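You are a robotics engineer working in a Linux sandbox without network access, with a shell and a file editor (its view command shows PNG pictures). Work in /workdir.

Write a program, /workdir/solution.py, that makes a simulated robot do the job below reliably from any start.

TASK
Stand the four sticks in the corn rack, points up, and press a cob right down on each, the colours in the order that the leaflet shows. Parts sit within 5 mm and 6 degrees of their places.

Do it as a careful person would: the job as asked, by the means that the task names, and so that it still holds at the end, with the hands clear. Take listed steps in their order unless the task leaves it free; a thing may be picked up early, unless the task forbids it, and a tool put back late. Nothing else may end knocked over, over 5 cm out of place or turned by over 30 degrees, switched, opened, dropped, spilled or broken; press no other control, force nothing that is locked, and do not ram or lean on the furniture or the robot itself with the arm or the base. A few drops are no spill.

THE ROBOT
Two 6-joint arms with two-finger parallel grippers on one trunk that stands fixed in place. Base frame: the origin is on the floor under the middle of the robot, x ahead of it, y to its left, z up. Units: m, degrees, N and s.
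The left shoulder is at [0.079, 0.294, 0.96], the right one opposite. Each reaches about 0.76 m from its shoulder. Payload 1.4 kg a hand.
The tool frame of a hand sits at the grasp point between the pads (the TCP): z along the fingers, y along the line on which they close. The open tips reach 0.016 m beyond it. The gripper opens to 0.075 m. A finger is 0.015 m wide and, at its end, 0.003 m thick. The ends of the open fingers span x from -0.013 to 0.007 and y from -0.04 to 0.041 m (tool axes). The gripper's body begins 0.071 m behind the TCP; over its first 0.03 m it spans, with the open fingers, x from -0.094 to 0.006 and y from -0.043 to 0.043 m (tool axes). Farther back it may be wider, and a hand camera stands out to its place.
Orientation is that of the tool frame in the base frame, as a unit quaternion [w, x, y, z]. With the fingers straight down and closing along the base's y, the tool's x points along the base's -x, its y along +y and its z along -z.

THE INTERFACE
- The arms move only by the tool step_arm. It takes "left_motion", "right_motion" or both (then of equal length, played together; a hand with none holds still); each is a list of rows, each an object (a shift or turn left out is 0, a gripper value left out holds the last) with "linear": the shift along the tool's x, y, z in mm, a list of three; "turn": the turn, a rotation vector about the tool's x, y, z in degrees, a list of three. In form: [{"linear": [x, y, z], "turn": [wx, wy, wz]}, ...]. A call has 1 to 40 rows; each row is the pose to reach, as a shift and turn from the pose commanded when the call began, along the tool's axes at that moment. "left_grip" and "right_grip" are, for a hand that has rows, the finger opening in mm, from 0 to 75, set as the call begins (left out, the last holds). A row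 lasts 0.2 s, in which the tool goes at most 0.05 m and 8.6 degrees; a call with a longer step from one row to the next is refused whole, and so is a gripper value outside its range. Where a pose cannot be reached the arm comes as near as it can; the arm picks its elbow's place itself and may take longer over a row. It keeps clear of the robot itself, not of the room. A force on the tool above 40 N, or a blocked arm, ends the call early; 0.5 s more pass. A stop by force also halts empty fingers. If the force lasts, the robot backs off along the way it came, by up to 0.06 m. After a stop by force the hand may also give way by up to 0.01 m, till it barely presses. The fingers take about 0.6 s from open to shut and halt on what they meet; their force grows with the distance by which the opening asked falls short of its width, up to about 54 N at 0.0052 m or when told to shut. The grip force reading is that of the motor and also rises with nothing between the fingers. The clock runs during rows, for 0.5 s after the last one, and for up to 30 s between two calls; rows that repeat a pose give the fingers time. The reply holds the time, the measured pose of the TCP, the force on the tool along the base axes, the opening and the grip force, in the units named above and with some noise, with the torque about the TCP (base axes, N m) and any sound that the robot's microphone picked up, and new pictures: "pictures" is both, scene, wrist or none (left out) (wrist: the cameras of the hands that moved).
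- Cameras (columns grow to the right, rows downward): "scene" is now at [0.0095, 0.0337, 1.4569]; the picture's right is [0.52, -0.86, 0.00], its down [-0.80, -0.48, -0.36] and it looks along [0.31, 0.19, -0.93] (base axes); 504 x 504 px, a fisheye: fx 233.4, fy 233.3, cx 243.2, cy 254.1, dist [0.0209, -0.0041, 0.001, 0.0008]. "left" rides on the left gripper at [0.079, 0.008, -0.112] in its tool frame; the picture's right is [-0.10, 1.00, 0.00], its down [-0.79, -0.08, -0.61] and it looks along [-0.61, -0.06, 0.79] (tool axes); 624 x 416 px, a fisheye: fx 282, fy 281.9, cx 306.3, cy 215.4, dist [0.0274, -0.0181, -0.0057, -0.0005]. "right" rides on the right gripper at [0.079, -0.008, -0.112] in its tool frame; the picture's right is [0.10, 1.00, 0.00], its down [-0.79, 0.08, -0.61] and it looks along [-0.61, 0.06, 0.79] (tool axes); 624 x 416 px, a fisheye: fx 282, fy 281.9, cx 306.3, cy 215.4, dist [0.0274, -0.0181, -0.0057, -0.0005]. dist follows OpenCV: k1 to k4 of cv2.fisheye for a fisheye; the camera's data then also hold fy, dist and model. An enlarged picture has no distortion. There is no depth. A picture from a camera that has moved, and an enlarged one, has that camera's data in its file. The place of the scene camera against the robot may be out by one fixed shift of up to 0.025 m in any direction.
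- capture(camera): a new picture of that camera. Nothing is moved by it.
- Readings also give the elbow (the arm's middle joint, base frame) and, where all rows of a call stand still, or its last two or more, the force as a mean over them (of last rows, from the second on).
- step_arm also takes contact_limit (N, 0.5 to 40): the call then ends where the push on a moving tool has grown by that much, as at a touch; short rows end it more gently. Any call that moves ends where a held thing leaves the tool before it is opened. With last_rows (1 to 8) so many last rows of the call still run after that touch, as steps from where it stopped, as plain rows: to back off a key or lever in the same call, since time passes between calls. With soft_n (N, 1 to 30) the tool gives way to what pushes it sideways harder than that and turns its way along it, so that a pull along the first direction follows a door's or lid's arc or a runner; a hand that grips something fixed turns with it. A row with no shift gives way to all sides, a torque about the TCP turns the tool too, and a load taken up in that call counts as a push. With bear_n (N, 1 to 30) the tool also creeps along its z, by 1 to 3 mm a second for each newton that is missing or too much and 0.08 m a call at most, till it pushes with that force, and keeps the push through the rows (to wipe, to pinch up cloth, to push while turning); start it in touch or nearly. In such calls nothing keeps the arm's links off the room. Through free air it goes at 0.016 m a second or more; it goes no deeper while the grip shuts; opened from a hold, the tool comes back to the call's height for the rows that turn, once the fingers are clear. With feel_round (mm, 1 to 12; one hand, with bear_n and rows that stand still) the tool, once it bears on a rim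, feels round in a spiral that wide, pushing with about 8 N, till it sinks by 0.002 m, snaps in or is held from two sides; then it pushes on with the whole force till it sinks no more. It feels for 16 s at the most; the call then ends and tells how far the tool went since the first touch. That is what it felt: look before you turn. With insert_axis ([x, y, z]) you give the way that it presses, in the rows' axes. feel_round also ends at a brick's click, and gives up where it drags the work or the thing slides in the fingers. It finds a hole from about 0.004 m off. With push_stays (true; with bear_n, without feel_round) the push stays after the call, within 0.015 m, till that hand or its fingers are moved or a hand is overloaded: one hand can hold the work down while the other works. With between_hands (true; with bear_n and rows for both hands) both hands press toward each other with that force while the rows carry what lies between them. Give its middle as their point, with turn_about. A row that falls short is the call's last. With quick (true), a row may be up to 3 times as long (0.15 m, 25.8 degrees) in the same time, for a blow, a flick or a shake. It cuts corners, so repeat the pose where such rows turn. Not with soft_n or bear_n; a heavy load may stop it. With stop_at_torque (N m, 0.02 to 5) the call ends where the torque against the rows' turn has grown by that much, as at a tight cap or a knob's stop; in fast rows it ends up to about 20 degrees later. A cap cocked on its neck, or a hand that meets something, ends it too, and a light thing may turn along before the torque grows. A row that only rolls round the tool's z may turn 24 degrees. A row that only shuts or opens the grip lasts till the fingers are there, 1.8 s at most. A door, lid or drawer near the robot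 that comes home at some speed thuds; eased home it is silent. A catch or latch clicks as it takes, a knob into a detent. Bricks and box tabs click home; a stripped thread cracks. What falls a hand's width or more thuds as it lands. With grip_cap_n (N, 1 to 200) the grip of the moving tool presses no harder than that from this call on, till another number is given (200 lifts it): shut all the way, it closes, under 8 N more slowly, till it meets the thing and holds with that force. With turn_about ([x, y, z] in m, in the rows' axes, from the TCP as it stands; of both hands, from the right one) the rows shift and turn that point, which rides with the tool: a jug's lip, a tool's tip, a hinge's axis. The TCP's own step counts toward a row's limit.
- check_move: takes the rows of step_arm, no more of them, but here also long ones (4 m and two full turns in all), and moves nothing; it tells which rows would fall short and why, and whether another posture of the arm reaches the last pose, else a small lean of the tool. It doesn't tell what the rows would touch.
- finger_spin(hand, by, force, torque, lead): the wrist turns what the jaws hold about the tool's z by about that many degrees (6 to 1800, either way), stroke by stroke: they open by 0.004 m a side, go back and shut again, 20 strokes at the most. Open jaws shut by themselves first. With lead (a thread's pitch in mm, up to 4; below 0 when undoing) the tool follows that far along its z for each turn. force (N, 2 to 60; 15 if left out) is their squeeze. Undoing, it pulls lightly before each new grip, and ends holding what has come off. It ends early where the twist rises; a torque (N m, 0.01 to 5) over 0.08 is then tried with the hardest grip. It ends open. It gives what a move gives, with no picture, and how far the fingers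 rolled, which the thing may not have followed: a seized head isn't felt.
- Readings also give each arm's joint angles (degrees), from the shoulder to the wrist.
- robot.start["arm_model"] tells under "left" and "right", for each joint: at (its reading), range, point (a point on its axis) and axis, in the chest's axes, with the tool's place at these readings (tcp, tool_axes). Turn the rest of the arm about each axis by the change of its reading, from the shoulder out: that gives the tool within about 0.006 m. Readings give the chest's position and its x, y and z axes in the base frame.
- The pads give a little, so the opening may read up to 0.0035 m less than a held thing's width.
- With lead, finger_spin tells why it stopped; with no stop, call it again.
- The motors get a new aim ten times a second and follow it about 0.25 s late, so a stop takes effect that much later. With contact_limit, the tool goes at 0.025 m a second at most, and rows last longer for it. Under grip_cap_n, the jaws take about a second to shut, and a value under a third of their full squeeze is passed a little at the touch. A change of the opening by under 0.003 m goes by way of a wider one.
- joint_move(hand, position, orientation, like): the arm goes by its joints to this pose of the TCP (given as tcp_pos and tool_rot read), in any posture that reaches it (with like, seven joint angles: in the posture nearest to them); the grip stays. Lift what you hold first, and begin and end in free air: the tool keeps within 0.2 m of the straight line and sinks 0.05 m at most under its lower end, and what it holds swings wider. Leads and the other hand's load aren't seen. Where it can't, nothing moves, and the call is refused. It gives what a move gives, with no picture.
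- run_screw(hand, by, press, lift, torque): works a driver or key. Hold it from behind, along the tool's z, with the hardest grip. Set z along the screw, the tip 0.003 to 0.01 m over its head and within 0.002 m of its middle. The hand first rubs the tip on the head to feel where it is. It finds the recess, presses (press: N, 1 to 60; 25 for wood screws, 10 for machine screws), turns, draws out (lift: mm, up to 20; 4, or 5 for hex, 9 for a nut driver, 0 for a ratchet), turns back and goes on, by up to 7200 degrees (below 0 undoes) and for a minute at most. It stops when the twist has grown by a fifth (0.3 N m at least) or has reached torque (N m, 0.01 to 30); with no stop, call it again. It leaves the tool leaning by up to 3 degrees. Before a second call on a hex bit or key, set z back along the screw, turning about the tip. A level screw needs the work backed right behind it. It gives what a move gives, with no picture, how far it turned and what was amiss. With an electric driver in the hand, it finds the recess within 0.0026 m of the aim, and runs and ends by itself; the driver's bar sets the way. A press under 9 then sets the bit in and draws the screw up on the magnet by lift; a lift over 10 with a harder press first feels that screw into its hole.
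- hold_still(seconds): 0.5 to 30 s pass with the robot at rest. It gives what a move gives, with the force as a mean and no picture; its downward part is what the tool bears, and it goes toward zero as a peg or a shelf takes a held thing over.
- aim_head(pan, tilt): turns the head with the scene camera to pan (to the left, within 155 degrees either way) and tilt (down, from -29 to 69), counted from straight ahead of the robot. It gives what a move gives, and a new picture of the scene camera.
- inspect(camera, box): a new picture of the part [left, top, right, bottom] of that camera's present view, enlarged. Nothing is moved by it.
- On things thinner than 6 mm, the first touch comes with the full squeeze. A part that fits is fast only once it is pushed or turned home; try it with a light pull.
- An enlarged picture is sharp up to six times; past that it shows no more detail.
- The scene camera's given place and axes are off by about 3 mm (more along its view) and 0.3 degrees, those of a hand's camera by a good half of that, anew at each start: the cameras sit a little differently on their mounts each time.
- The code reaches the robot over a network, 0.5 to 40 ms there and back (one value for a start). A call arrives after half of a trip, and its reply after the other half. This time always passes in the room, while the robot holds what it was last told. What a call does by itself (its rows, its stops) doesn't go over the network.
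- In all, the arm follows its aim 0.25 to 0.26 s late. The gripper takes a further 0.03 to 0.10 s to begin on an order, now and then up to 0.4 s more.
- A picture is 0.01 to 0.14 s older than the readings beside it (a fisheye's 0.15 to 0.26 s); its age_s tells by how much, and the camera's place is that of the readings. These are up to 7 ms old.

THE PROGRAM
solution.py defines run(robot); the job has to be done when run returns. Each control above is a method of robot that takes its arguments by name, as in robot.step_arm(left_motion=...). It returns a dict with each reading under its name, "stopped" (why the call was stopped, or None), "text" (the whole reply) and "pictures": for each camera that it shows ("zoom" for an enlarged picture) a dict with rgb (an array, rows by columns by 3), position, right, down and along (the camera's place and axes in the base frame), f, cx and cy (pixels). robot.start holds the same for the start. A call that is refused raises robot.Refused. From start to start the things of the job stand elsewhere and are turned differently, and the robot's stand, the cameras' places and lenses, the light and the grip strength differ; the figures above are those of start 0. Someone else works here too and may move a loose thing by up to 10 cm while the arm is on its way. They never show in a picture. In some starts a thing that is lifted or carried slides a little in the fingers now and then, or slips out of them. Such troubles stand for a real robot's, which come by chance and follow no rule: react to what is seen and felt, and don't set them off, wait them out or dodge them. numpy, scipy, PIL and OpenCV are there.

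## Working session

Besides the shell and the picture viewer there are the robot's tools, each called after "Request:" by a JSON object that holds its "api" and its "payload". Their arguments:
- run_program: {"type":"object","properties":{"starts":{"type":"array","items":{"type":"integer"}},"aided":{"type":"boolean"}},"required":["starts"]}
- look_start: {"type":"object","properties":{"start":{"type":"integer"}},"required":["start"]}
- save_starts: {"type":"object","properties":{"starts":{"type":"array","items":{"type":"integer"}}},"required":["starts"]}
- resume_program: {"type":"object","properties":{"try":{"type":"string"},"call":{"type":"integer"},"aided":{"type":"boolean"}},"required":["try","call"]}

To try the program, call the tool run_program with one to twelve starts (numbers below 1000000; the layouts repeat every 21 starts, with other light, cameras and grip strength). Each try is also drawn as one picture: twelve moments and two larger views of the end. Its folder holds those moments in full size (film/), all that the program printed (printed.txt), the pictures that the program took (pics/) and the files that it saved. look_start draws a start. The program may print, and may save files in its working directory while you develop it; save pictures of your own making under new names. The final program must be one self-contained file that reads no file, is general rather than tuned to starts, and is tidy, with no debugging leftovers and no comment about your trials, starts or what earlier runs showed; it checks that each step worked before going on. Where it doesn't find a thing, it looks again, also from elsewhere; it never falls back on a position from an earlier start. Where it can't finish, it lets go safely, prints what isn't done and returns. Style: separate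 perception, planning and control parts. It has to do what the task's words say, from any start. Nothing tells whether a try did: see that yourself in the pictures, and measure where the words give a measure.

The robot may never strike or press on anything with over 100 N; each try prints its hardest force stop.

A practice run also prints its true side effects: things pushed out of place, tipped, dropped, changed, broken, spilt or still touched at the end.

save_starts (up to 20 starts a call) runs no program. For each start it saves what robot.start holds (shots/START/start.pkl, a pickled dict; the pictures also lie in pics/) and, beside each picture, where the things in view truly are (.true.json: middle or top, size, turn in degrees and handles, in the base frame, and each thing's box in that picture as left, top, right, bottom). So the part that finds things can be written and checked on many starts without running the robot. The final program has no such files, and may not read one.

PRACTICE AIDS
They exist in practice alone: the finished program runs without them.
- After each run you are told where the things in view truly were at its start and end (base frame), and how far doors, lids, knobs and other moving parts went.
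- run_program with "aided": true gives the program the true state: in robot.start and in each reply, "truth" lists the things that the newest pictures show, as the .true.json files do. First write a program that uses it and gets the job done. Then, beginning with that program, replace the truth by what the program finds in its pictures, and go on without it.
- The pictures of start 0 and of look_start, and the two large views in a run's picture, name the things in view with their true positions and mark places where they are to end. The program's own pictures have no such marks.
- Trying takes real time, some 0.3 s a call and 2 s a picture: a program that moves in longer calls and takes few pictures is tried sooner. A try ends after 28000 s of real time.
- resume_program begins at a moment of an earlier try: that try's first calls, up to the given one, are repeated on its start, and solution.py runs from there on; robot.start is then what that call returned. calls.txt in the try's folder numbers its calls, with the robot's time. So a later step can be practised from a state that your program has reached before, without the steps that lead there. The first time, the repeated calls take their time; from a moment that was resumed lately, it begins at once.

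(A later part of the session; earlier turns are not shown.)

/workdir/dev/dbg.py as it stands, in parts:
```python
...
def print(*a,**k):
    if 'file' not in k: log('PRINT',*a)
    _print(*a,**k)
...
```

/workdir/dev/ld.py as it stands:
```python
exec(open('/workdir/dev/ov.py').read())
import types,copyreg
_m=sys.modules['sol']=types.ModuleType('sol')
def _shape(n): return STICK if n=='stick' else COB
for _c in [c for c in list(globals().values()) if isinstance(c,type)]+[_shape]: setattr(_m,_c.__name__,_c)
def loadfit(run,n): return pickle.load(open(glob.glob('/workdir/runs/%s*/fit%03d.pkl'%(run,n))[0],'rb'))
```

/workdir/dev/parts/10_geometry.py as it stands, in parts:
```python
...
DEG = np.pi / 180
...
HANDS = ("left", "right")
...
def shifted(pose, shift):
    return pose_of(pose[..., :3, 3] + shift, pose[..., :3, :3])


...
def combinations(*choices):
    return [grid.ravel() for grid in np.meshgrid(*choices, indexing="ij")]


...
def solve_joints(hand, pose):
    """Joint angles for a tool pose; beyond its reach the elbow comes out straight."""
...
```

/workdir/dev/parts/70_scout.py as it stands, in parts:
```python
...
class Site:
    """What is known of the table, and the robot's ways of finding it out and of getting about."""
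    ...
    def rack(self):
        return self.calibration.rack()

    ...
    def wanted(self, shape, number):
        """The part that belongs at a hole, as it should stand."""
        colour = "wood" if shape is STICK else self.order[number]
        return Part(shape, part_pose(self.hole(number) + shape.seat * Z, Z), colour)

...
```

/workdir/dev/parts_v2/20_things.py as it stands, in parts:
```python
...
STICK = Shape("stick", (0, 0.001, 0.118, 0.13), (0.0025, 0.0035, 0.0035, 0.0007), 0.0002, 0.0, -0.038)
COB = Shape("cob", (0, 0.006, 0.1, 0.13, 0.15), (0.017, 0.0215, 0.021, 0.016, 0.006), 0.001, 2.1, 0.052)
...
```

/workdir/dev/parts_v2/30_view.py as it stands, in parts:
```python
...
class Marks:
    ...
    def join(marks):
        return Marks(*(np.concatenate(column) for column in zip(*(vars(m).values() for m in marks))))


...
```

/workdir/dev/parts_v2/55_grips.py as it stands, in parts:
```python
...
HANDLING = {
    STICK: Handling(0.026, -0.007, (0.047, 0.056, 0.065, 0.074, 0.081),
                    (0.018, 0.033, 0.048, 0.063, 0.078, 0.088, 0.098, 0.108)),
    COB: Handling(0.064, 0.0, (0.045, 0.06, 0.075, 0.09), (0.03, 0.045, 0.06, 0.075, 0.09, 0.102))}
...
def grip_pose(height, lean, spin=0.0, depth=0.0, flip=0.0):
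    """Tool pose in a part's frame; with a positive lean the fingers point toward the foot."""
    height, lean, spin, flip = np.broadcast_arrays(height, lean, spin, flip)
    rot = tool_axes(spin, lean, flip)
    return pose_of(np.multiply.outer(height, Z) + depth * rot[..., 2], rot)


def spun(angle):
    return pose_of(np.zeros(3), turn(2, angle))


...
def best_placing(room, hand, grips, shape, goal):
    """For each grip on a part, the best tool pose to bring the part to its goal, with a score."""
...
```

View /workdir/runs/032_start110/film/11_319s.png

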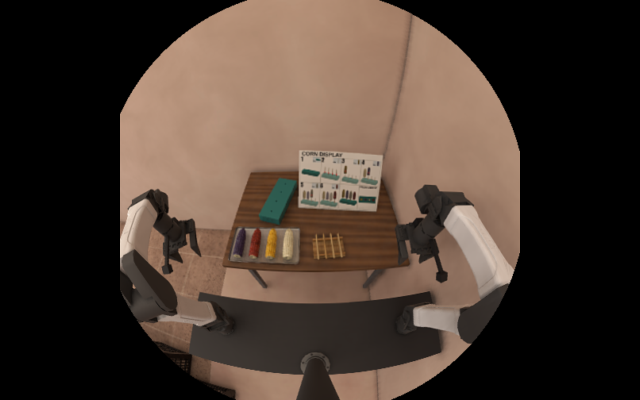

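```bash
cd /workdir/dev; grep -o '"name": "cob tray"[^}]*' ../shots/5/pics/000_*.true.json | head -1; grep -o '"name": "stick rest"[^}]*' ../shots/5/pics/000_*.true.json | head -1; cat > t_far.py <<'E'
exec(open('/workdir/dev/ld.py').read())
job,_=pickle.load(open(glob.glob('/workdir/runs/032_start110/state_stick0_9*.pkl')[0],'rb')); site=job.site
R0=site.rack.copy()
def table(rack):
    Site.rack=rack; out=[]; site.placed={}
    for shape in (STICK,COB):
        for n in range(4):
            w=site.wanted(shape,n); st=[site.placed[STICK,n]] if shape is COB else []
            room=site.room(without=st+site.lying)
            h,l=combinations(HANDLING[shape].hold_heights, np.array([0, 8, 16, 22, 28, 36]) * DEG)
            best=(-9,)
            for hand in HANDS:
                t,s=best_placing(room,hand,grip_pose(h,l),shape,w.pose); k=s.argmax()
                if s[k]>best[0]: q=solve_joints(hand,t[k]); best=(s[k],hand[0],h[k]*1000,l[k]/DEG,q[4]/DEG)
            out.append('%.2f %s h%.0f l%.0f y%.0f'%best); site.placed[shape,n]=w
    return ' | '.join(out[i] for i in (0,1,4,5,6))
for d,dy,t in ((0,0,0),(0.02,0,0),(0.03,0,0),(0.045,0,0),(0.07,0,0),(0.1,0,0),(0.03,0.03,-25),(0.04,0.02,-25),(0.04,0.02,25),(0.05,0.05,-45),(0.06,0.06,-75)):
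    print(d,dy,t,table(shifted(R0,np.array([-d,dy+0.17*d,0]))@spun(t*DEG)))
E
python3 t_far.py
```

```text
../shots/5/pics/000_left.true.json:"name": "cob tray", "centre": [0.448, 0.233, 0.747], "size": [0.33, 0.19, 0.014], "yaw": -89.0, "tilt": 0, "foot_top_z": [0.74, 0.754], "box": [170, 110, 406, 238]
../shots/5/pics/000_left.true.json:"name": "stick rest", "centre": [0.439, -0.064, 0.748], "size": [0.14, 0.1, 0.016], "yaw": -86.0, "tilt": 0, "foot_top_z": [0.74, 0.756], "box": [90, 162, 172, 226]
0 0 0 -0.10 l h108 l8 y5 | 0.85 l h98 l28 y-3 | 0.40 l h75 l0 y13 | 1.00 l h45 l16 y19 | 1.00 l h30 l28 y3
0.02 0 0 -0.15 l h63 l16 y19 | 1.00 l h108 l28 y-3 | 0.80 l h75 l0 y20 | 1.00 l h30 l22 y31 | 1.00 l h30 l28 y3
0.03 0 0 -0.08 l h98 l0 y43 | 1.00 l h98 l22 y38 | 0.95 l h90 l0 y20 | 1.00 l h30 l22 y31 | 1.00 l h30 l28 y3
0.045 0 0 0.51 l h108 l22 y-2 | 1.00 l h88 l22 y44 | 1.00 l h75 l8 y20 | 1.00 l h30 l22 y31 | 1.00 l h30 l28 y3
0.07 0 0 0.85 l h98 l28 y-2 | 1.00 l h63 l36 y31 | 1.00 l h45 l16 y19 | 1.00 l h30 l22 y32 | 1.00 l h30 l28 y3
0.1 0 0 1.00 l h98 l22 y38 | 1.00 l h63 l36 y31 | 1.00 l h30 l22 y32 | 1.00 l h30 l22 y32 | 1.00 l h30 l28 y3
0.03 0.03 -25 0.90 l h108 l16 y20 | 1.00 l h63 l36 y8 | 1.00 l h60 l0 y30 | 1.00 l h30 l28 y2 | 1.00 l h30 l28 y-2
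0.04 0.02 -25 1.00 l h108 l16 y21 | 1.00 l h63 l36 y9 | 1.00 l h45 l16 y-0 | 1.00 l h30 l28 y3 | 1.00 l h30 l28 y-1
0.04 0.02 25 0.69 l h98 l16 y-30 | 1.00 l h63 l36 y-22 | 1.00 l h75 l8 y-9 | 1.00 l h30 l28 y-6 | 1.00 l h30 l28 y3
0.05 0.05 -45 1.00 l h78 l28 y-0 | 1.00 l h63 l36 y1 | 1.00 l h30 l22 y21 | 1.00 l h30 l28 y-5 | 1.00 l h30 l36 y-4
0.06 0.06 -75 1.00 l h63 l36 y1 | 1.00 l h63 l36 y1 | 1.00 l h30 l16 y2 | 1.00 l h30 l36 y-28 | 1.00 l h30 l36 y-34
```

```bash
cd /workdir/dev; wc -l parts/*.py dbg.py; df -h /workdir | tail -1; ls /workdir/runs | tail -30
```

```text
   202 parts/10_geometry.py
    97 parts/20_things.py
   362 parts/30_view.py
   256 parts/40_parts.py
   118 parts/45_table.py
   267 parts/50_room.py
   192 parts/55_grips.py
   265 parts/60_body.py
   292 parts/70_scout.py
   364 parts/80_job.py
   126 dbg.py
  2541 total
/dev/vda        252G   25G   57G  31% /
016_start7
017_start7
018_start7
019_start7
020_start7
021_start7
022_start7
023_start7
024_start7
025_start7
026_start7
027_start7
028_start7
029_start7
030_start7
031_start0
031_start1
031_start2
032_start105
032_start106
032_start107
032_start108
032_start109
032_start110
032_start111
032_start113
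032_start114
032_start115
032_start116
032_start117
```

```bash
cd /workdir/dev; cat parts/10_geometry.py parts/20_things.py parts/30_view.py
```

```text
"""Stand four sticks in the corn rack and press a cob down on each, in the leaflet's order.

The arms' readings are too rough for the job, so the program first calibrates both arms and
all cameras on the rack. Every part is picked up lying, passed between the hands where that
gives a better hold, and guided into place under the eyes of both hand cameras.

Parts: geometry and kinematics, perception, planning, control. Lengths are in metres and
angles in radians; poses are 4 x 4 matrices in the base frame.
"""
import copy
import re
import itertools
from collections import Counter
from dataclasses import dataclass, replace

import cv2
import numpy as np
from scipy import ndimage
from scipy.optimize import least_squares
from scipy.spatial.transform import Rotation

# ======================================================================================
# Geometry and kinematics
# ======================================================================================

DEG = np.pi / 180
X, Y, Z = np.eye(3)
HANDS = ("left", "right")
SIGN = {"left": 1.0, "right": -1.0}
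OTHER = {"left": "right", "right": "left"}


class Trouble(Exception):
    """A step did not work."""


def unit(v):
    return v / np.maximum(np.linalg.norm(v, axis=-1, keepdims=True), 1e-12)


def angle_between(a, b):
    return np.arccos(np.clip(np.sum(unit(a) * unit(b), -1), -1, 1))


def heading(angle):
    return np.stack([np.cos(angle), np.sin(angle), np.zeros_like(angle)], -1)


def turn(axis, angle):
    """Rotation about coordinate axis 0, 1 or 2, for one angle or an array of them."""
    angle = np.asarray(angle, float)
    i, j = (axis + 1) % 3, (axis + 2) % 3
    rot = np.zeros(angle.shape + (3, 3))
    rot[..., axis, axis] = 1
    rot[..., i, i] = rot[..., j, j] = np.cos(angle)
    rot[..., j, i] = np.sin(angle)
    rot[..., i, j] = -rot[..., j, i]
    return rot


def pose_of(position, rot=np.eye(3)):
    position = np.asarray(position, float)
    pose = np.zeros(np.broadcast_shapes(position.shape[:-1], rot.shape[:-2]) + (4, 4))
    pose[..., :3, :3], pose[..., :3, 3], pose[..., 3, 3] = rot, position, 1
    return pose


def inverse(pose):
    rot = np.swapaxes(pose[..., :3, :3], -1, -2)
    return pose_of(-(rot @ pose[..., :3, 3:])[..., 0], rot)


def apply(pose, points):
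    """Points carried by one pose, or by each of an array of poses."""
    points = np.asarray(points, float)
    if points.ndim == 1:
        return pose[..., :3, :3] @ points + pose[..., :3, 3]
    return points @ np.swapaxes(pose[..., :3, :3], -1, -2) + pose[..., None, :3, 3]


def shifted(pose, shift):
    return pose_of(pose[..., :3, 3] + shift, pose[..., :3, :3])


def nudge(six):
    """The pose that six numbers stand for: a shift and a rotation vector."""
    return pose_of(six[..., :3], Rotation.from_rotvec(six[..., 3:]).as_matrix())


def difference(a, b):
    """The six numbers that lead from pose a to pose b, in a's axes."""
    step = inverse(a) @ b
    return np.concatenate([step[..., :3, 3], Rotation.from_matrix(step[..., :3, :3]).as_rotvec()], -1)


def between(a, b, fractions):
    return a @ nudge(np.outer(fractions, difference(a, b)))


def spaced(a, b, stride, angle):
    """Poses on the straight way from a to b, in even steps of less than this shift and turn."""
    step = difference(a, b)
    count = int(max(np.linalg.norm(step[:3]) / stride, np.linalg.norm(step[3:]) / angle)) + 1
    return between(a, b, np.arange(1, count + 1) / count)


def swing(a, b):
    """The smallest rotation that takes direction a to direction b."""
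    return Rotation.from_rotvec(unit(np.cross(a, b)) * angle_between(a, b)).as_matrix()


def combinations(*choices):
    return [grid.ravel() for grid in np.meshgrid(*choices, indexing="ij")]


def slopes(function, at, step=1e-5):
    """Numerical derivative of a vector function, one column for each argument."""
    base = function(at)
    return np.stack([(function(at + step * e) - base) / step for e in np.eye(len(at))], -1)


# Joints are counted as: azimuth, shoulder, elbow, wrist pitch, wrist yaw, roll.
# At zero the upper arm is upright, and the forearm and the tool point ahead.
ARM_ROOT = {hand: np.array([0.06, 0.3 * SIGN[hand], 0.96]) for hand in HANDS}
SHOULDER_OFFSET, UPPER_ARM, WRIST_LINK = 0.02, 0.264, 0.074
FOREARM = np.array([0.245, 0.0, 0.06])
WRIST_TO_TCP = np.array([0.044, 0.0, 0.1663])
TOOL_AT_ZERO = np.array([[0.0, 0.0, 1.0], [0.0, 1.0, 0.0], [-1.0, 0.0, 0.0]])
ELBOW_STRAIGHT = -np.arctan2(FOREARM[0], FOREARM[2])
JOINT_LOW = np.array([-100 * DEG, -60 * DEG, ELBOW_STRAIGHT, -88 * DEG, -88 * DEG, -118 * DEG])
JOINT_HIGH = np.array([100, 118, 85, 88, 88, 118]) * DEG


def tool_axes(azimuth, pitch, roll=0.0):
    """Tool orientation: pointing to the azimuth, down by the pitch, camera underneath at no roll."""
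    return turn(2, azimuth) @ turn(1, pitch) @ turn(0, roll) @ TOOL_AT_ZERO


def joints_from_reading(hand, degrees):
    a, s = np.array(degrees, float) * DEG, SIGN[hand]
    return np.array([-s * a[0], a[1], a[3] - np.pi / 2, a[4], s * (a[5] - np.pi / 2), -s * a[6]])


def link_frames(hand, q):
    """Frames at the shoulder, the elbow, the wrist's pitch joint, its yaw joint, and the tool."""
    base = turn(2, q[..., 0])
    upper = base @ turn(1, q[..., 1])
    fore = upper @ turn(1, q[..., 2])
    wrist = fore @ turn(1, q[..., 3])
    palm = wrist @ turn(2, q[..., 4])
    tool = palm @ turn(0, q[..., 5]) @ TOOL_AT_ZERO
    shoulder_at = ARM_ROOT[hand] + base[..., 0] * SHOULDER_OFFSET
    elbow_at = shoulder_at + upper[..., 2] * UPPER_ARM
    wrist_at = elbow_at + fore @ FOREARM
    palm_at = wrist_at + wrist[..., 0] * WRIST_LINK
    return (pose_of(shoulder_at, upper), pose_of(elbow_at, fore), pose_of(wrist_at, wrist),
            pose_of(palm_at, palm), pose_of(palm_at + tool @ WRIST_TO_TCP, tool))


def forward(hand, q):
    return link_frames(hand, q)[-1]


def solve_joints(hand, pose):
    """Joint angles for a tool pose; beyond its reach the elbow comes out straight."""
    rot = pose[..., :3, :3]
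    palm = pose[..., :3, 3] - rot @ WRIST_TO_TCP - ARM_ROOT[hand]
    azimuth = np.arctan2(palm[..., 1], palm[..., 0])
    m = turn(2, -azimuth) @ rot @ TOOL_AT_ZERO.T
    pitch = np.arctan2(-m[..., 2, 0], m[..., 0, 0])
    out = np.hypot(palm[..., 0], palm[..., 1]) - SHOULDER_OFFSET - WRIST_LINK * np.cos(pitch)
    up = palm[..., 2] + WRIST_LINK * np.sin(pitch)
    a, b = UPPER_ARM, np.linalg.norm(FOREARM)
    bend = np.arccos(np.clip((out ** 2 + up ** 2 - a * a - b * b) / (2 * a * b), -1, 1))
    shoulder = np.arctan2(out, up) - np.arctan2(b * np.sin(bend), a + b * np.cos(bend))
    elbow = bend + ELBOW_STRAIGHT
    wrist = (pitch - shoulder - elbow + np.pi) % (2 * np.pi) - np.pi
    return np.stack([azimuth, shoulder, elbow, wrist, np.arcsin(np.clip(m[..., 1, 0], -1, 1)),
                     np.arctan2(-m[..., 1, 2], m[..., 1, 1])], -1)


def joint_room(q):
    """How far the joints are from their limits; a nearly straight elbow counts as at its limit."""
    room = np.minimum(q - JOINT_LOW, JOINT_HIGH - q)
    room[..., 2] = np.minimum(room[..., 2], q[..., 2] - ELBOW_STRAIGHT - 9 * DEG)
    return room.min(-1)


def gravity_torques(hand, q):
    """Rough torque of the arm's own weight on each joint, in N m."""
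    shoulder, elbow, wrist, palm, tool = link_frames(hand, q)
    at = [f[..., :3, 3] for f in (shoulder, elbow, wrist, palm)]
    masses = ((1.5, (at[0] + at[1]) / 2), (1.0, (at[1] + at[2]) / 2), (0.5, at[3]),
              (1.0, at[3] + 0.066 * tool[..., :3, 2]))
    axes = (shoulder[..., :3, 1],) * 3 + (palm[..., :3, 2],)
    torques = np.zeros(q.shape)
    for j in range(4):
        moment = sum(mass * np.cross(centre - at[j], -9.81 * Z) for mass, centre in masses[j:])
        torques[..., j + 1] = np.sum(axes[j] * moment, -1)
    return torques


# ======================================================================================
# The things of the job
# ======================================================================================

TABLE_HEIGHT_GUESS = 0.74
CLUTTER_HEIGHT = 0.017      # the tray's rim and the stick rest stay below this

# The rack's frame lies on the table under its middle; x runs along the holes, from left
# to right for someone who faces the label.
RACK_HALF = np.array([0.145, 0.055])
RACK_HEIGHT = 0.045
RACK_CORNERS = np.array([[sx * RACK_HALF[0], sy * RACK_HALF[1], z] for z in (RACK_HEIGHT, 0.0)
                         for sx, sy in ((-1, -1), (1, -1), (1, 1), (-1, 1))])
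HOLE_RADIUS = 0.004
RACK_HOLES = np.array([[x, 0.0, RACK_HEIGHT] for x in (-0.105, -0.035, 0.035, 0.105)])
HOLE_NUMBERS = range(len(RACK_HOLES))

# The leaflet's frame lies in the middle of its lower edge; x runs to the right and y up the sheet.
LEAFLET_SIZE = np.array([0.424, 0.3])
LEAFLET_SLOPE = 60 * DEG
LEAFLET_CORNERS = np.array([[-0.5, 0, 0], [0.5, 0, 0], [0.5, 1, 0], [-0.5, 1, 0]]) * np.r_[LEAFLET_SIZE, 0]


@dataclass(frozen=True)
class Shape:
    """A body of revolution: its radius at some distances from its foot."""
    name: str
    heights: tuple
    radii: tuple
    roughness: float        # how far its outline strays from that
    weight: float           # in N
    seat: float             # height of its foot over the rack's top when it is right down

    @property
    def length(self):
        return self.heights[-1]

    @property
    def radius(self):
        return max(self.radii)

    def radius_at(self, heights):
        return np.interp(heights, self.heights, self.radii)


STICK = Shape("stick", (0, 0.001, 0.118, 0.13), (0.0025, 0.0035, 0.0035, 0.0007), 0.0002, 0.0, -0.038)
COB = Shape("cob", (0, 0.006, 0.1, 0.13, 0.15), (0.017, 0.0215, 0.021, 0.016, 0.006), 0.001, 2.1, 0.052)

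# Tints (log of red over green, and of blue over green), and how much they vary.
TINTS = {"wood": (0.26, -0.42, 0.1, 0.12), "white": (0.15, -0.3, 0.08, 0.09), "yellow": (0.35, -1.1, 0.13, 0.3),
         "red": (0.9, -0.35, 0.25, 0.18), "purple": (0.28, 0.2, 0.14, 0.13),
         "paper": (0.15, -0.2, 0.1, 0.1), "table": (0.41, -0.4, 0.08, 0.09)}
COB_COLOURS = ("white", "yellow", "red", "purple")


@dataclass(eq=False)
class Part:
    """A stick or a cob. Its frame lies in the middle of its foot, with z toward its point."""
    shape: Shape
    pose: np.ndarray
    colour: str = "wood"
    merit: float = 1.0      # how clearly it was seen

    def at(self, height):
        return self.pose[:3, 3] + np.multiply.outer(height, self.axis)

    @property
    def axis(self):
        return self.pose[:3, 2]

    @property
    def middle(self):
        return self.at(self.shape.length / 2)

    @property
    def ends(self):
        return self.at(np.array([0, self.shape.length]))

    def __str__(self):
        return name_of(self.colour)


def name_of(colour):
    return "stick" if colour == "wood" else f"{colour} cob"


def shape_of(colour):
    return STICK if colour == "wood" else COB


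def part_pose(foot, axis):
    """A part's frame; its x points down if the part lies, and ahead if it stands."""
    axis = unit(np.asarray(axis, float))
    across = unit(np.cross(axis, X if abs(axis[2]) > 0.9 else -Z))
    return pose_of(foot, np.stack([np.cross(across, axis), across, axis], -1))


# ======================================================================================
# Perception: pictures, the rack, calibration
# ======================================================================================

def camera_pose(picture):
    axes = np.array([picture["right"], picture["down"], picture["along"]], float).T
    return pose_of(picture["position"], Rotation.from_matrix(axes).as_matrix())


def fisheye_pixels(lens, local):
    """Where points, given in a fisheye camera's frame, lie in its picture."""
    off_axis = np.hypot(local[:, 0], local[:, 1])
    theta = np.arctan2(off_axis, local[:, 2])
    bent = theta * (1 + sum(k * theta ** (2 * i + 2) for i, k in enumerate(lens["dist"])))
    scale = (bent / np.maximum(off_axis, 1e-9))[:, None] * [lens["f"], lens["fy"]]
    return local[:, :2] * scale + [lens["cx"], lens["cy"]]


@dataclass(eq=False)
class Eye:
    """A camera with its pose as read, and the joint readings of the arm that carries it."""
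    camera: str
    joints: np.ndarray
    read_pose: np.ndarray


class View(Eye):
    """An enlarged picture, which has no distortion, with the best known pose of its camera."""

    def __init__(self, camera, picture, joints):
        super().__init__(camera, joints, camera_pose(picture))
        self.raw = np.asarray(picture["rgb"], np.float32)
        self.rgb = cv2.GaussianBlur(self.raw, (0, 0), 0.8)
        self.focal, self.centre = picture["f"], np.array([picture["cx"], picture["cy"]])
        self.pose = self.read_pose
        self.doubt = np.eye(6)      # covariance of the pose, in the camera's axes

    @property
    def eye(self):
        return self.pose[:3, 3]

    def project(self, points, pose=None):
        pose = self.pose if pose is None else pose
        local = (points - pose[:3, 3]) @ pose[:3, :3]
        return self.centre + self.focal * local[..., :2] / np.maximum(local[..., 2:], 1e-3)

    def rays(self, pixels):
        flat = (np.asarray(pixels, float) - self.centre) / self.focal
        return unit(np.concatenate([flat, np.ones(flat.shape[:-1] + (1,))], -1) @ self.pose[:3, :3].T)

    def on_level(self, pixels, height):
        rays = self.rays(pixels)
        return self.eye + rays * (height - self.eye[2]) / np.minimum(rays[..., 2:], -1e-3)

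    def mask(self, points, pose=None):
        """The part of the picture that the hull of some points covers."""
        hull = cv2.convexHull(np.round(self.project(points, pose)).astype(np.int32))
        return cv2.fillConvexPoly(np.zeros(self.raw.shape[:2], np.uint8), hull, 1)

    def sample(self, pixels, image=None):
        """The image at these pixels; NaN outside the picture."""
        image = self.rgb if image is None else image
        where = [pixels[..., 1], pixels[..., 0]]
        if image.ndim == 2:
            return ndimage.map_coordinates(image, where, order=1, cval=np.nan)
        return np.stack([self.sample(pixels, image[..., k]) for k in range(3)], -1)


def greenness(rgb):
    return (rgb[..., 1] - rgb[..., 0]) / (rgb.sum(-1) + 30)


def peaks(scores, places):
    """Place and height of each row's highest score, refined by a parabola; NaN at a row's end."""
    scores = np.nan_to_num(scores, nan=-1e9)
    best = scores.argmax(1)
    k = np.clip(best, 1, scores.shape[1] - 2)
    a, b, c = (scores[np.arange(len(k)), k + d] for d in (-1, 0, 1))
    place = places[k] + (places[1] - places[0]) * 0.5 * (a - c) / np.minimum(a - 2 * b + c, -1e-9)
    return np.where((best == k) & (np.minimum(a, c) > -1e8), place, np.nan), b


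@dataclass
class Marks:
    """Points of a model with where a picture shows them, each known along one direction."""
    points: np.ndarray
    pixels: np.ndarray
    normals: np.ndarray
    weights: np.ndarray

    def misses(self, view, camera):
        return np.sum((view.project(self.points, camera) - self.pixels) * self.normals, -1)

    @staticmethod
    def join(marks):
        return Marks(*(np.concatenate(column) for column in zip(*(vars(m).values() for m in marks))))


@dataclass
class RackSight:
    """The pose of a camera in the rack's frame, as one picture gives it."""
    view: View
    camera: np.ndarray
    information: np.ndarray
    marks: Marks


def rack_edges(eye):
    """Corner pairs of the rack's visible edges, and whether each lies on its outline."""
    faces = [eye[1] < -RACK_HALF[1], eye[0] > RACK_HALF[0], eye[1] > RACK_HALF[1], eye[0] < -RACK_HALF[0]]
    for i in range(4):
        j = (i + 1) % 4
        yield i, j, not faces[i]
        if faces[i]:
            yield i + 4, j + 4, True
        if faces[i] != faces[j]:
            yield j, j + 4, True


def mark_rack_edges(view, camera, reach):
    """Look for the rack's edges within so many pixels of where this camera pose puts them."""
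    middle = view.project(RACK_CORNERS.mean(0), camera)
    steps = np.arange(-reach - 1, reach + 1.01, 0.5)
    marks, sought = [], 0
    for i, j, outline in rack_edges(camera[:3, 3]):
        ends = RACK_CORNERS[[i, j]]
        points = np.linspace(*ends, int(np.linalg.norm(ends[1] - ends[0]) / 0.004))[1:-1]
        pixels = view.project(points, camera)
        normal = unit((pixels[-1] - pixels[0])[::-1] * [1, -1])
        normal = normal * np.sign(normal @ (pixels[0] - middle))
        colours = view.sample(pixels[:, None] + steps[:, None] * normal)
        green = greenness(colours)
        if reach > 4:
            offsets, strength = peaks(green[:, :-4] - green[:, 4:], steps[2:-2])
            good = outline & (strength > 0.06) & (np.nan_to_num(green).max(1) > 0.09)
        else:
            contrast = colours[:, :2].mean(1) - colours[:, -2:].mean(1)
            level = np.sum(colours * contrast[:, None], -1)
            offsets, _ = peaks(level[:, :-2] - level[:, 2:], steps[1:-1])
            beyond = green[:, 0] - green[:, -1] > 0.04 if outline else green[:, -1] > 0.08
            good = (green[:, 0] > 0.08) & beyond & (np.linalg.norm(contrast, axis=1) > 6)
        good &= np.isfinite(offsets)
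        count = good.sum()
        sought += np.isfinite(green[:, len(steps) // 2]).sum()
        if count >= 3:
            error = 0.25 if j < 4 else 0.5      # pixels; the foot lies in shadow
            marks.append(Marks(points[good], pixels[good] + offsets[good, None] * normal,
                               np.tile(normal, (count, 1)), np.full(count, 1 / error / np.sqrt(count / 3))))
    return marks, sought


def mark_rack_holes(view, camera, holes):
    """The middles of those of the given holes that the picture shows empty."""
    marks = []
    ring = heading(np.linspace(0, 2 * np.pi, 24, endpoint=False))
    for hole in RACK_HOLES[list(holes)]:
        around = view.sample(view.project(hole + 0.008 * ring, camera))
        if not np.all(greenness(around) > 0.06):
            continue
        mask = view.mask(hole + 0.008 * ring, camera)
        pixels = np.argwhere(mask)[:, ::-1]
        dark = np.clip((0.85 - view.raw[mask > 0, 1] / np.median(around[:, 1])) / 0.35, 0, 1)
        if dark.sum() > max(3, 0.08 * len(dark)):
            middle = dark @ pixels / dark.sum()
            marks.append(Marks(np.tile(hole, (2, 1)), np.tile(middle, (2, 1)), np.eye(2), np.full(2, 4.0)))
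    return marks


def find_hole(view, hole):
    """Marks for the dark mouth of an empty hole that should lie at a point, or None."""
    rim = view.project(hole + HOLE_RADIUS * heading(np.linspace(0, 2 * np.pi, 24))).astype(np.float32)
    if not np.isfinite(view.sample(rim)).all():
        return None
    ground = cv2.morphologyEx(view.rgb, cv2.MORPH_CLOSE, np.ones((int(np.ptp(rim, axis=0).max()) + 4,) * 2))
    dark = (view.rgb[..., 0] < 0.6 * ground[..., 0]) & (greenness(ground) > 0.015)
    _, _, stats, middles = cv2.connectedComponentsWithStats(dark.astype(np.uint8))
    moves = slopes(lambda six: view.project(hole, view.pose @ nudge(six)), np.zeros(6))
    misses = middles - view.project(hole)
    strangeness = np.sum(misses @ np.linalg.inv(moves @ view.doubt @ moves.T) * misses, 1)
    strangeness += (np.log(stats[:, cv2.CC_STAT_AREA] / max(cv2.contourArea(rim), 1)) / 0.12) ** 2
    strangeness += (np.log(stats[:, cv2.CC_STAT_WIDTH] / (np.ptp(rim[:, 0]) + 1)) / 0.1) ** 2
    if strangeness.min() > 25:
        return None
    error = 0.3 + 0.01 * np.ptp(rim[:, 0])
    return Marks(np.tile(hole, (2, 1)), np.tile(middles[strangeness.argmin()], (2, 1)), np.eye(2), np.full(2, 1 / error))


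def aim_at_rack(view, camera, reach):
    """Turn a camera pose so that the rack's outline covers as much green as it can."""
    shrink = 4
    green = cv2.resize(np.clip(greenness(view.rgb) / 0.06 - 1, -1, 1), None, fx=1 / shrink, fy=1 / shrink,
                       interpolation=cv2.INTER_AREA)
    pad = int(reach / shrink) + 1
    shape = np.zeros(green.shape, np.float32)
    corners = view.project(RACK_CORNERS, camera)
    cv2.fillConvexPoly(shape, cv2.convexHull(np.round(corners / shrink).astype(np.int32)), 1)
    shape -= 0.5 * (cv2.dilate(shape, np.ones((7, 7))) - shape)
    score = cv2.matchTemplate(np.pad(green, pad), shape, cv2.TM_CCORR)
    shift = (np.array(cv2.minMaxLoc(score)[3]) - pad) * shrink
    before, after = (np.append((p - view.centre) / view.focal, 1) for p in (corners.mean(0), corners.mean(0) + shift))
    return camera @ pose_of(np.zeros(3), swing(after, before))


def sight_rack(view, rack, doubt, holes=HOLE_NUMBERS):
    """Fit the rack in a view, given its rough pose and the doubt of the camera's pose against it."""
    start = inverse(rack) @ view.pose
    whiten = np.linalg.inv(np.linalg.cholesky(doubt))
    moves = slopes(lambda six: view.project(RACK_CORNERS.mean(0), start @ nudge(six)), np.zeros(6))
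    reach = 3.5 * np.sqrt(np.trace(moves @ doubt @ moves.T)) + 4
    camera = aim_at_rack(view, start, reach) if reach > 25 else start
    for span in [r for r in (24, 14, 8) if r < 1.5 * reach] + [5, 3, 3]:
        marks, sought = mark_rack_edges(view, camera, span)
        found = mark_rack_holes(view, camera, holes) if span <= 5 else []
        if len(marks) < 2:
            return None
        marks = Marks.join(marks + found)
        scale = max(span / 4, 0.7)

        def residuals(six):
            misses = marks.misses(view, start @ nudge(six))
            robust = np.sign(misses) * scale * np.sqrt(np.log1p((misses / scale) ** 2))
            return np.concatenate([robust * marks.weights * 0.7 / scale, whiten @ six])

        camera = start @ nudge(least_squares(residuals, difference(start, camera), x_scale=0.01, max_nfev=12).x)
    close = np.abs(marks.misses(view, camera)) < 1.0
    if close.sum() < max(30, 0.4 * sought) or close.mean() < 0.75:
        return None
    marks = Marks(*(column[close] for column in vars(marks).values()))
    change = slopes(lambda six: marks.misses(view, camera @ nudge(six)) * marks.weights, np.zeros(6))
    return RackSight(view, camera, change.T @ change, marks)


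def spot_rack(view, table):
    """Rough pose of the rack from the largest green patch of a view, or None."""
    mask = cv2.morphologyEx((greenness(view.rgb) > 0.09).astype(np.uint8), cv2.MORPH_OPEN, np.ones((5, 5)))
    count, labels, stats, _ = cv2.connectedComponentsWithStats(mask)
    if count < 2:
        return None
    pixels = np.argwhere(labels == 1 + stats[1:, cv2.CC_STAT_AREA].argmax())[:, ::-1]
    flat = view.on_level(pixels, table + 0.6 * RACK_HEIGHT)[:, :2]
    middle, size, tilt = cv2.minAreaRect(flat.astype(np.float32))
    if not 1.2 * RACK_HALF[0] < max(size) < 3 * RACK_HALF[0]:
        return None
    yaw = (tilt + (0 if size[0] > size[1] else 90)) * DEG
    return pose_of([*middle, table], turn(2, yaw))


def rack_strays(view, rack, leaflet):
    """Whether a view shows the rack's green well outside where it should be."""
    allowed = view.mask(apply(rack, RACK_CORNERS + 0.008 * np.sign(RACK_CORNERS - RACK_CORNERS.mean(0))))
    green = cv2.erode((greenness(view.rgb) > 0.09).astype(np.uint8), np.ones((3, 3)))
    return (green > allowed + view.mask(apply(leaflet, LEAFLET_CORNERS))).sum() > 0.01 * allowed.sum()


def label_side(sights):
    """Positive if the label is on the rack's -y face, negative if it is on the other one."""
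    vote = 0.0
    along, up = np.meshgrid(np.linspace(-0.035, 0.035, 30), np.linspace(0.014, 0.032, 8))
    for sight, side in itertools.product(sights, (-1, 1)):
        points = np.stack([along, np.full_like(up, side * RACK_HALF[1]), up], -1).reshape(-1, 3)
        facing = side * unit(sight.camera[:3, 3] - points.mean(0))[1]
        if facing < 0.2:
            continue
        green = greenness(sight.view.sample(sight.view.project(points, sight.camera))).reshape(up.shape)
        if np.isfinite(green).all() and (green > 0.05).mean() > 0.15:
            strokes = np.abs(np.diff((green > 0.05).astype(float), axis=1)).sum(1).mean()
            vote -= side * facing * np.clip(strokes / 3 - 1, -1, 1)
    return vote


class Calibration:
    """What the readings don't tell: each joint's offset and give, and each camera's true seat."""

    PLAY = np.array([0.15, 0.05, 0.05, 0.08, 0.1, 0.1]) * DEG       # differs from move to move
    ARM_MEAN = np.r_[np.zeros(6), np.array([0, 0.04, 0.07, 0.27, 0.3, 0]) * DEG, np.zeros(6)]
    ARM_SPREAD = np.r_[np.full(6, 2.2 * DEG), np.array([0.001, 0.04, 0.04, 0.12, 0.25, 0.001]) * DEG,
                       np.full(3, 0.0015), np.full(3, 0.2 * DEG)]
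    SCENE_SPREAD = np.r_[np.full(3, 0.015), np.full(3, 0.3 * DEG)]
    RACK_SPREAD = np.array([0.1, 0.1, 0.005, 0.3])
    SLOTS = {"left": slice(0, 18), "right": slice(18, 36), "scene": slice(36, 42), "rack": slice(42, 46)}

    def __init__(self):
        self.mean = np.r_[self.ARM_MEAN, self.ARM_MEAN, np.zeros(6), 0, 0, TABLE_HEIGHT_GUESS, 0]
        self.spread = np.r_[self.ARM_SPREAD, self.ARM_SPREAD, self.SCENE_SPREAD, self.RACK_SPREAD]
        self.values = self.mean.copy()
        self.covariance = np.diag(self.spread ** 2)
        self.prior, self.sights, self.cost = self.covariance, [], 0.0

    def joint_errors(self, hand, q, values=None):
        own = (self.values if values is None else values)[self.SLOTS[hand]]
        return own[:6] + own[6:12] * gravity_torques(hand, q)

    def camera(self, view, values=None, play=0.0):
        """True pose of a view's camera."""
        own = (self.values if values is None else values)[self.SLOTS[view.camera]]
        if view.camera == "scene":
            return shifted(view.read_pose, own[:3]) @ nudge(np.r_[np.zeros(3), own[3:]])
        hand, q = view.camera, view.joints
        read, true = forward(hand, np.array([q, q + self.joint_errors(hand, q, values) + play]))
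        return true @ inverse(read) @ view.read_pose @ nudge(own[12:])

    def rack(self, values=None):
        x, y, z, yaw = (self.values if values is None else values)[self.SLOTS["rack"]]
        return pose_of([x, y, z], turn(2, yaw))

    def play_doubt(self, view):
        """Covariance of a camera's pose that is left after any calibration."""
        floor = np.diag(np.r_[np.full(3, 0.0002), np.full(3, 0.02 * DEG)] ** 2)
        if view.camera == "scene":
            return floor
        pose = self.camera(view)
        moves = slopes(lambda play: difference(pose, self.camera(view, play=play)), np.zeros(6)) * self.PLAY
        return moves @ moves.T + floor

    def against_rack(self, view, values):
        return inverse(self.rack(values)) @ self.camera(view, values)

    def doubt_against_rack(self, view):
        pose = self.against_rack(view, self.values)
        moves = slopes(lambda values: difference(pose, self.against_rack(view, values)), self.values)
        return moves @ self.covariance @ moves.T + self.play_doubt(view)

    def settle(self):
        """Keep what the sights have taught, and drop the sights themselves."""
        self.mean, self.prior, self.sights, self.cost = self.values.copy(), self.covariance.copy(), [], 0.0

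    def restart_rack(self, rack):
        """Take the rack to stand near this pose, keeping all that is known of the robot."""
        slot = self.SLOTS["rack"]
        self.values[slot] = [*rack[:3, 3], np.arctan2(rack[1, 0], rack[0, 0])]
        free = [slot.start, slot.start + 1, slot.start + 3]
        self.covariance[free, :] = self.covariance[:, free] = 0
        self.covariance[free, free] = np.array([0.02, 0.02, 5 * DEG]) ** 2
        self.settle()

    def turn_rack_round(self):
        """Count the holes from the other end."""
        self.values[self.SLOTS["rack"].stop - 1] += np.pi
        self.settle()

    def learn(self, sight):
        """Add a sight of the rack and solve again; a sight that contradicts the others is turned down."""
        doubt = np.linalg.inv(sight.information + 1e-3 * np.eye(6)) + self.play_doubt(sight.view)
        sights = self.sights + [(sight, np.linalg.inv(np.linalg.cholesky(doubt)))]
        whiten = np.linalg.inv(np.linalg.cholesky(self.prior))

        def residuals(values):
            misses = [w @ difference(s.camera, self.against_rack(s.view, values)) for s, w in sights]
            return np.concatenate(misses + [whiten @ (values - self.mean)])

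        values = self.values
        for _ in range(3 if len(sights) < 4 or sight.view.camera != sights[-2][0].view.camera else 1):
            change = slopes(residuals, values)
            covariance = np.linalg.inv(change.T @ change)
            values = values - covariance @ change.T @ residuals(values)
        cost = np.sum(residuals(values) ** 2)
        if cost > self.cost + 60:
            return False
        self.sights, self.values, self.covariance, self.cost = sights, values, covariance, cost
        return True
```

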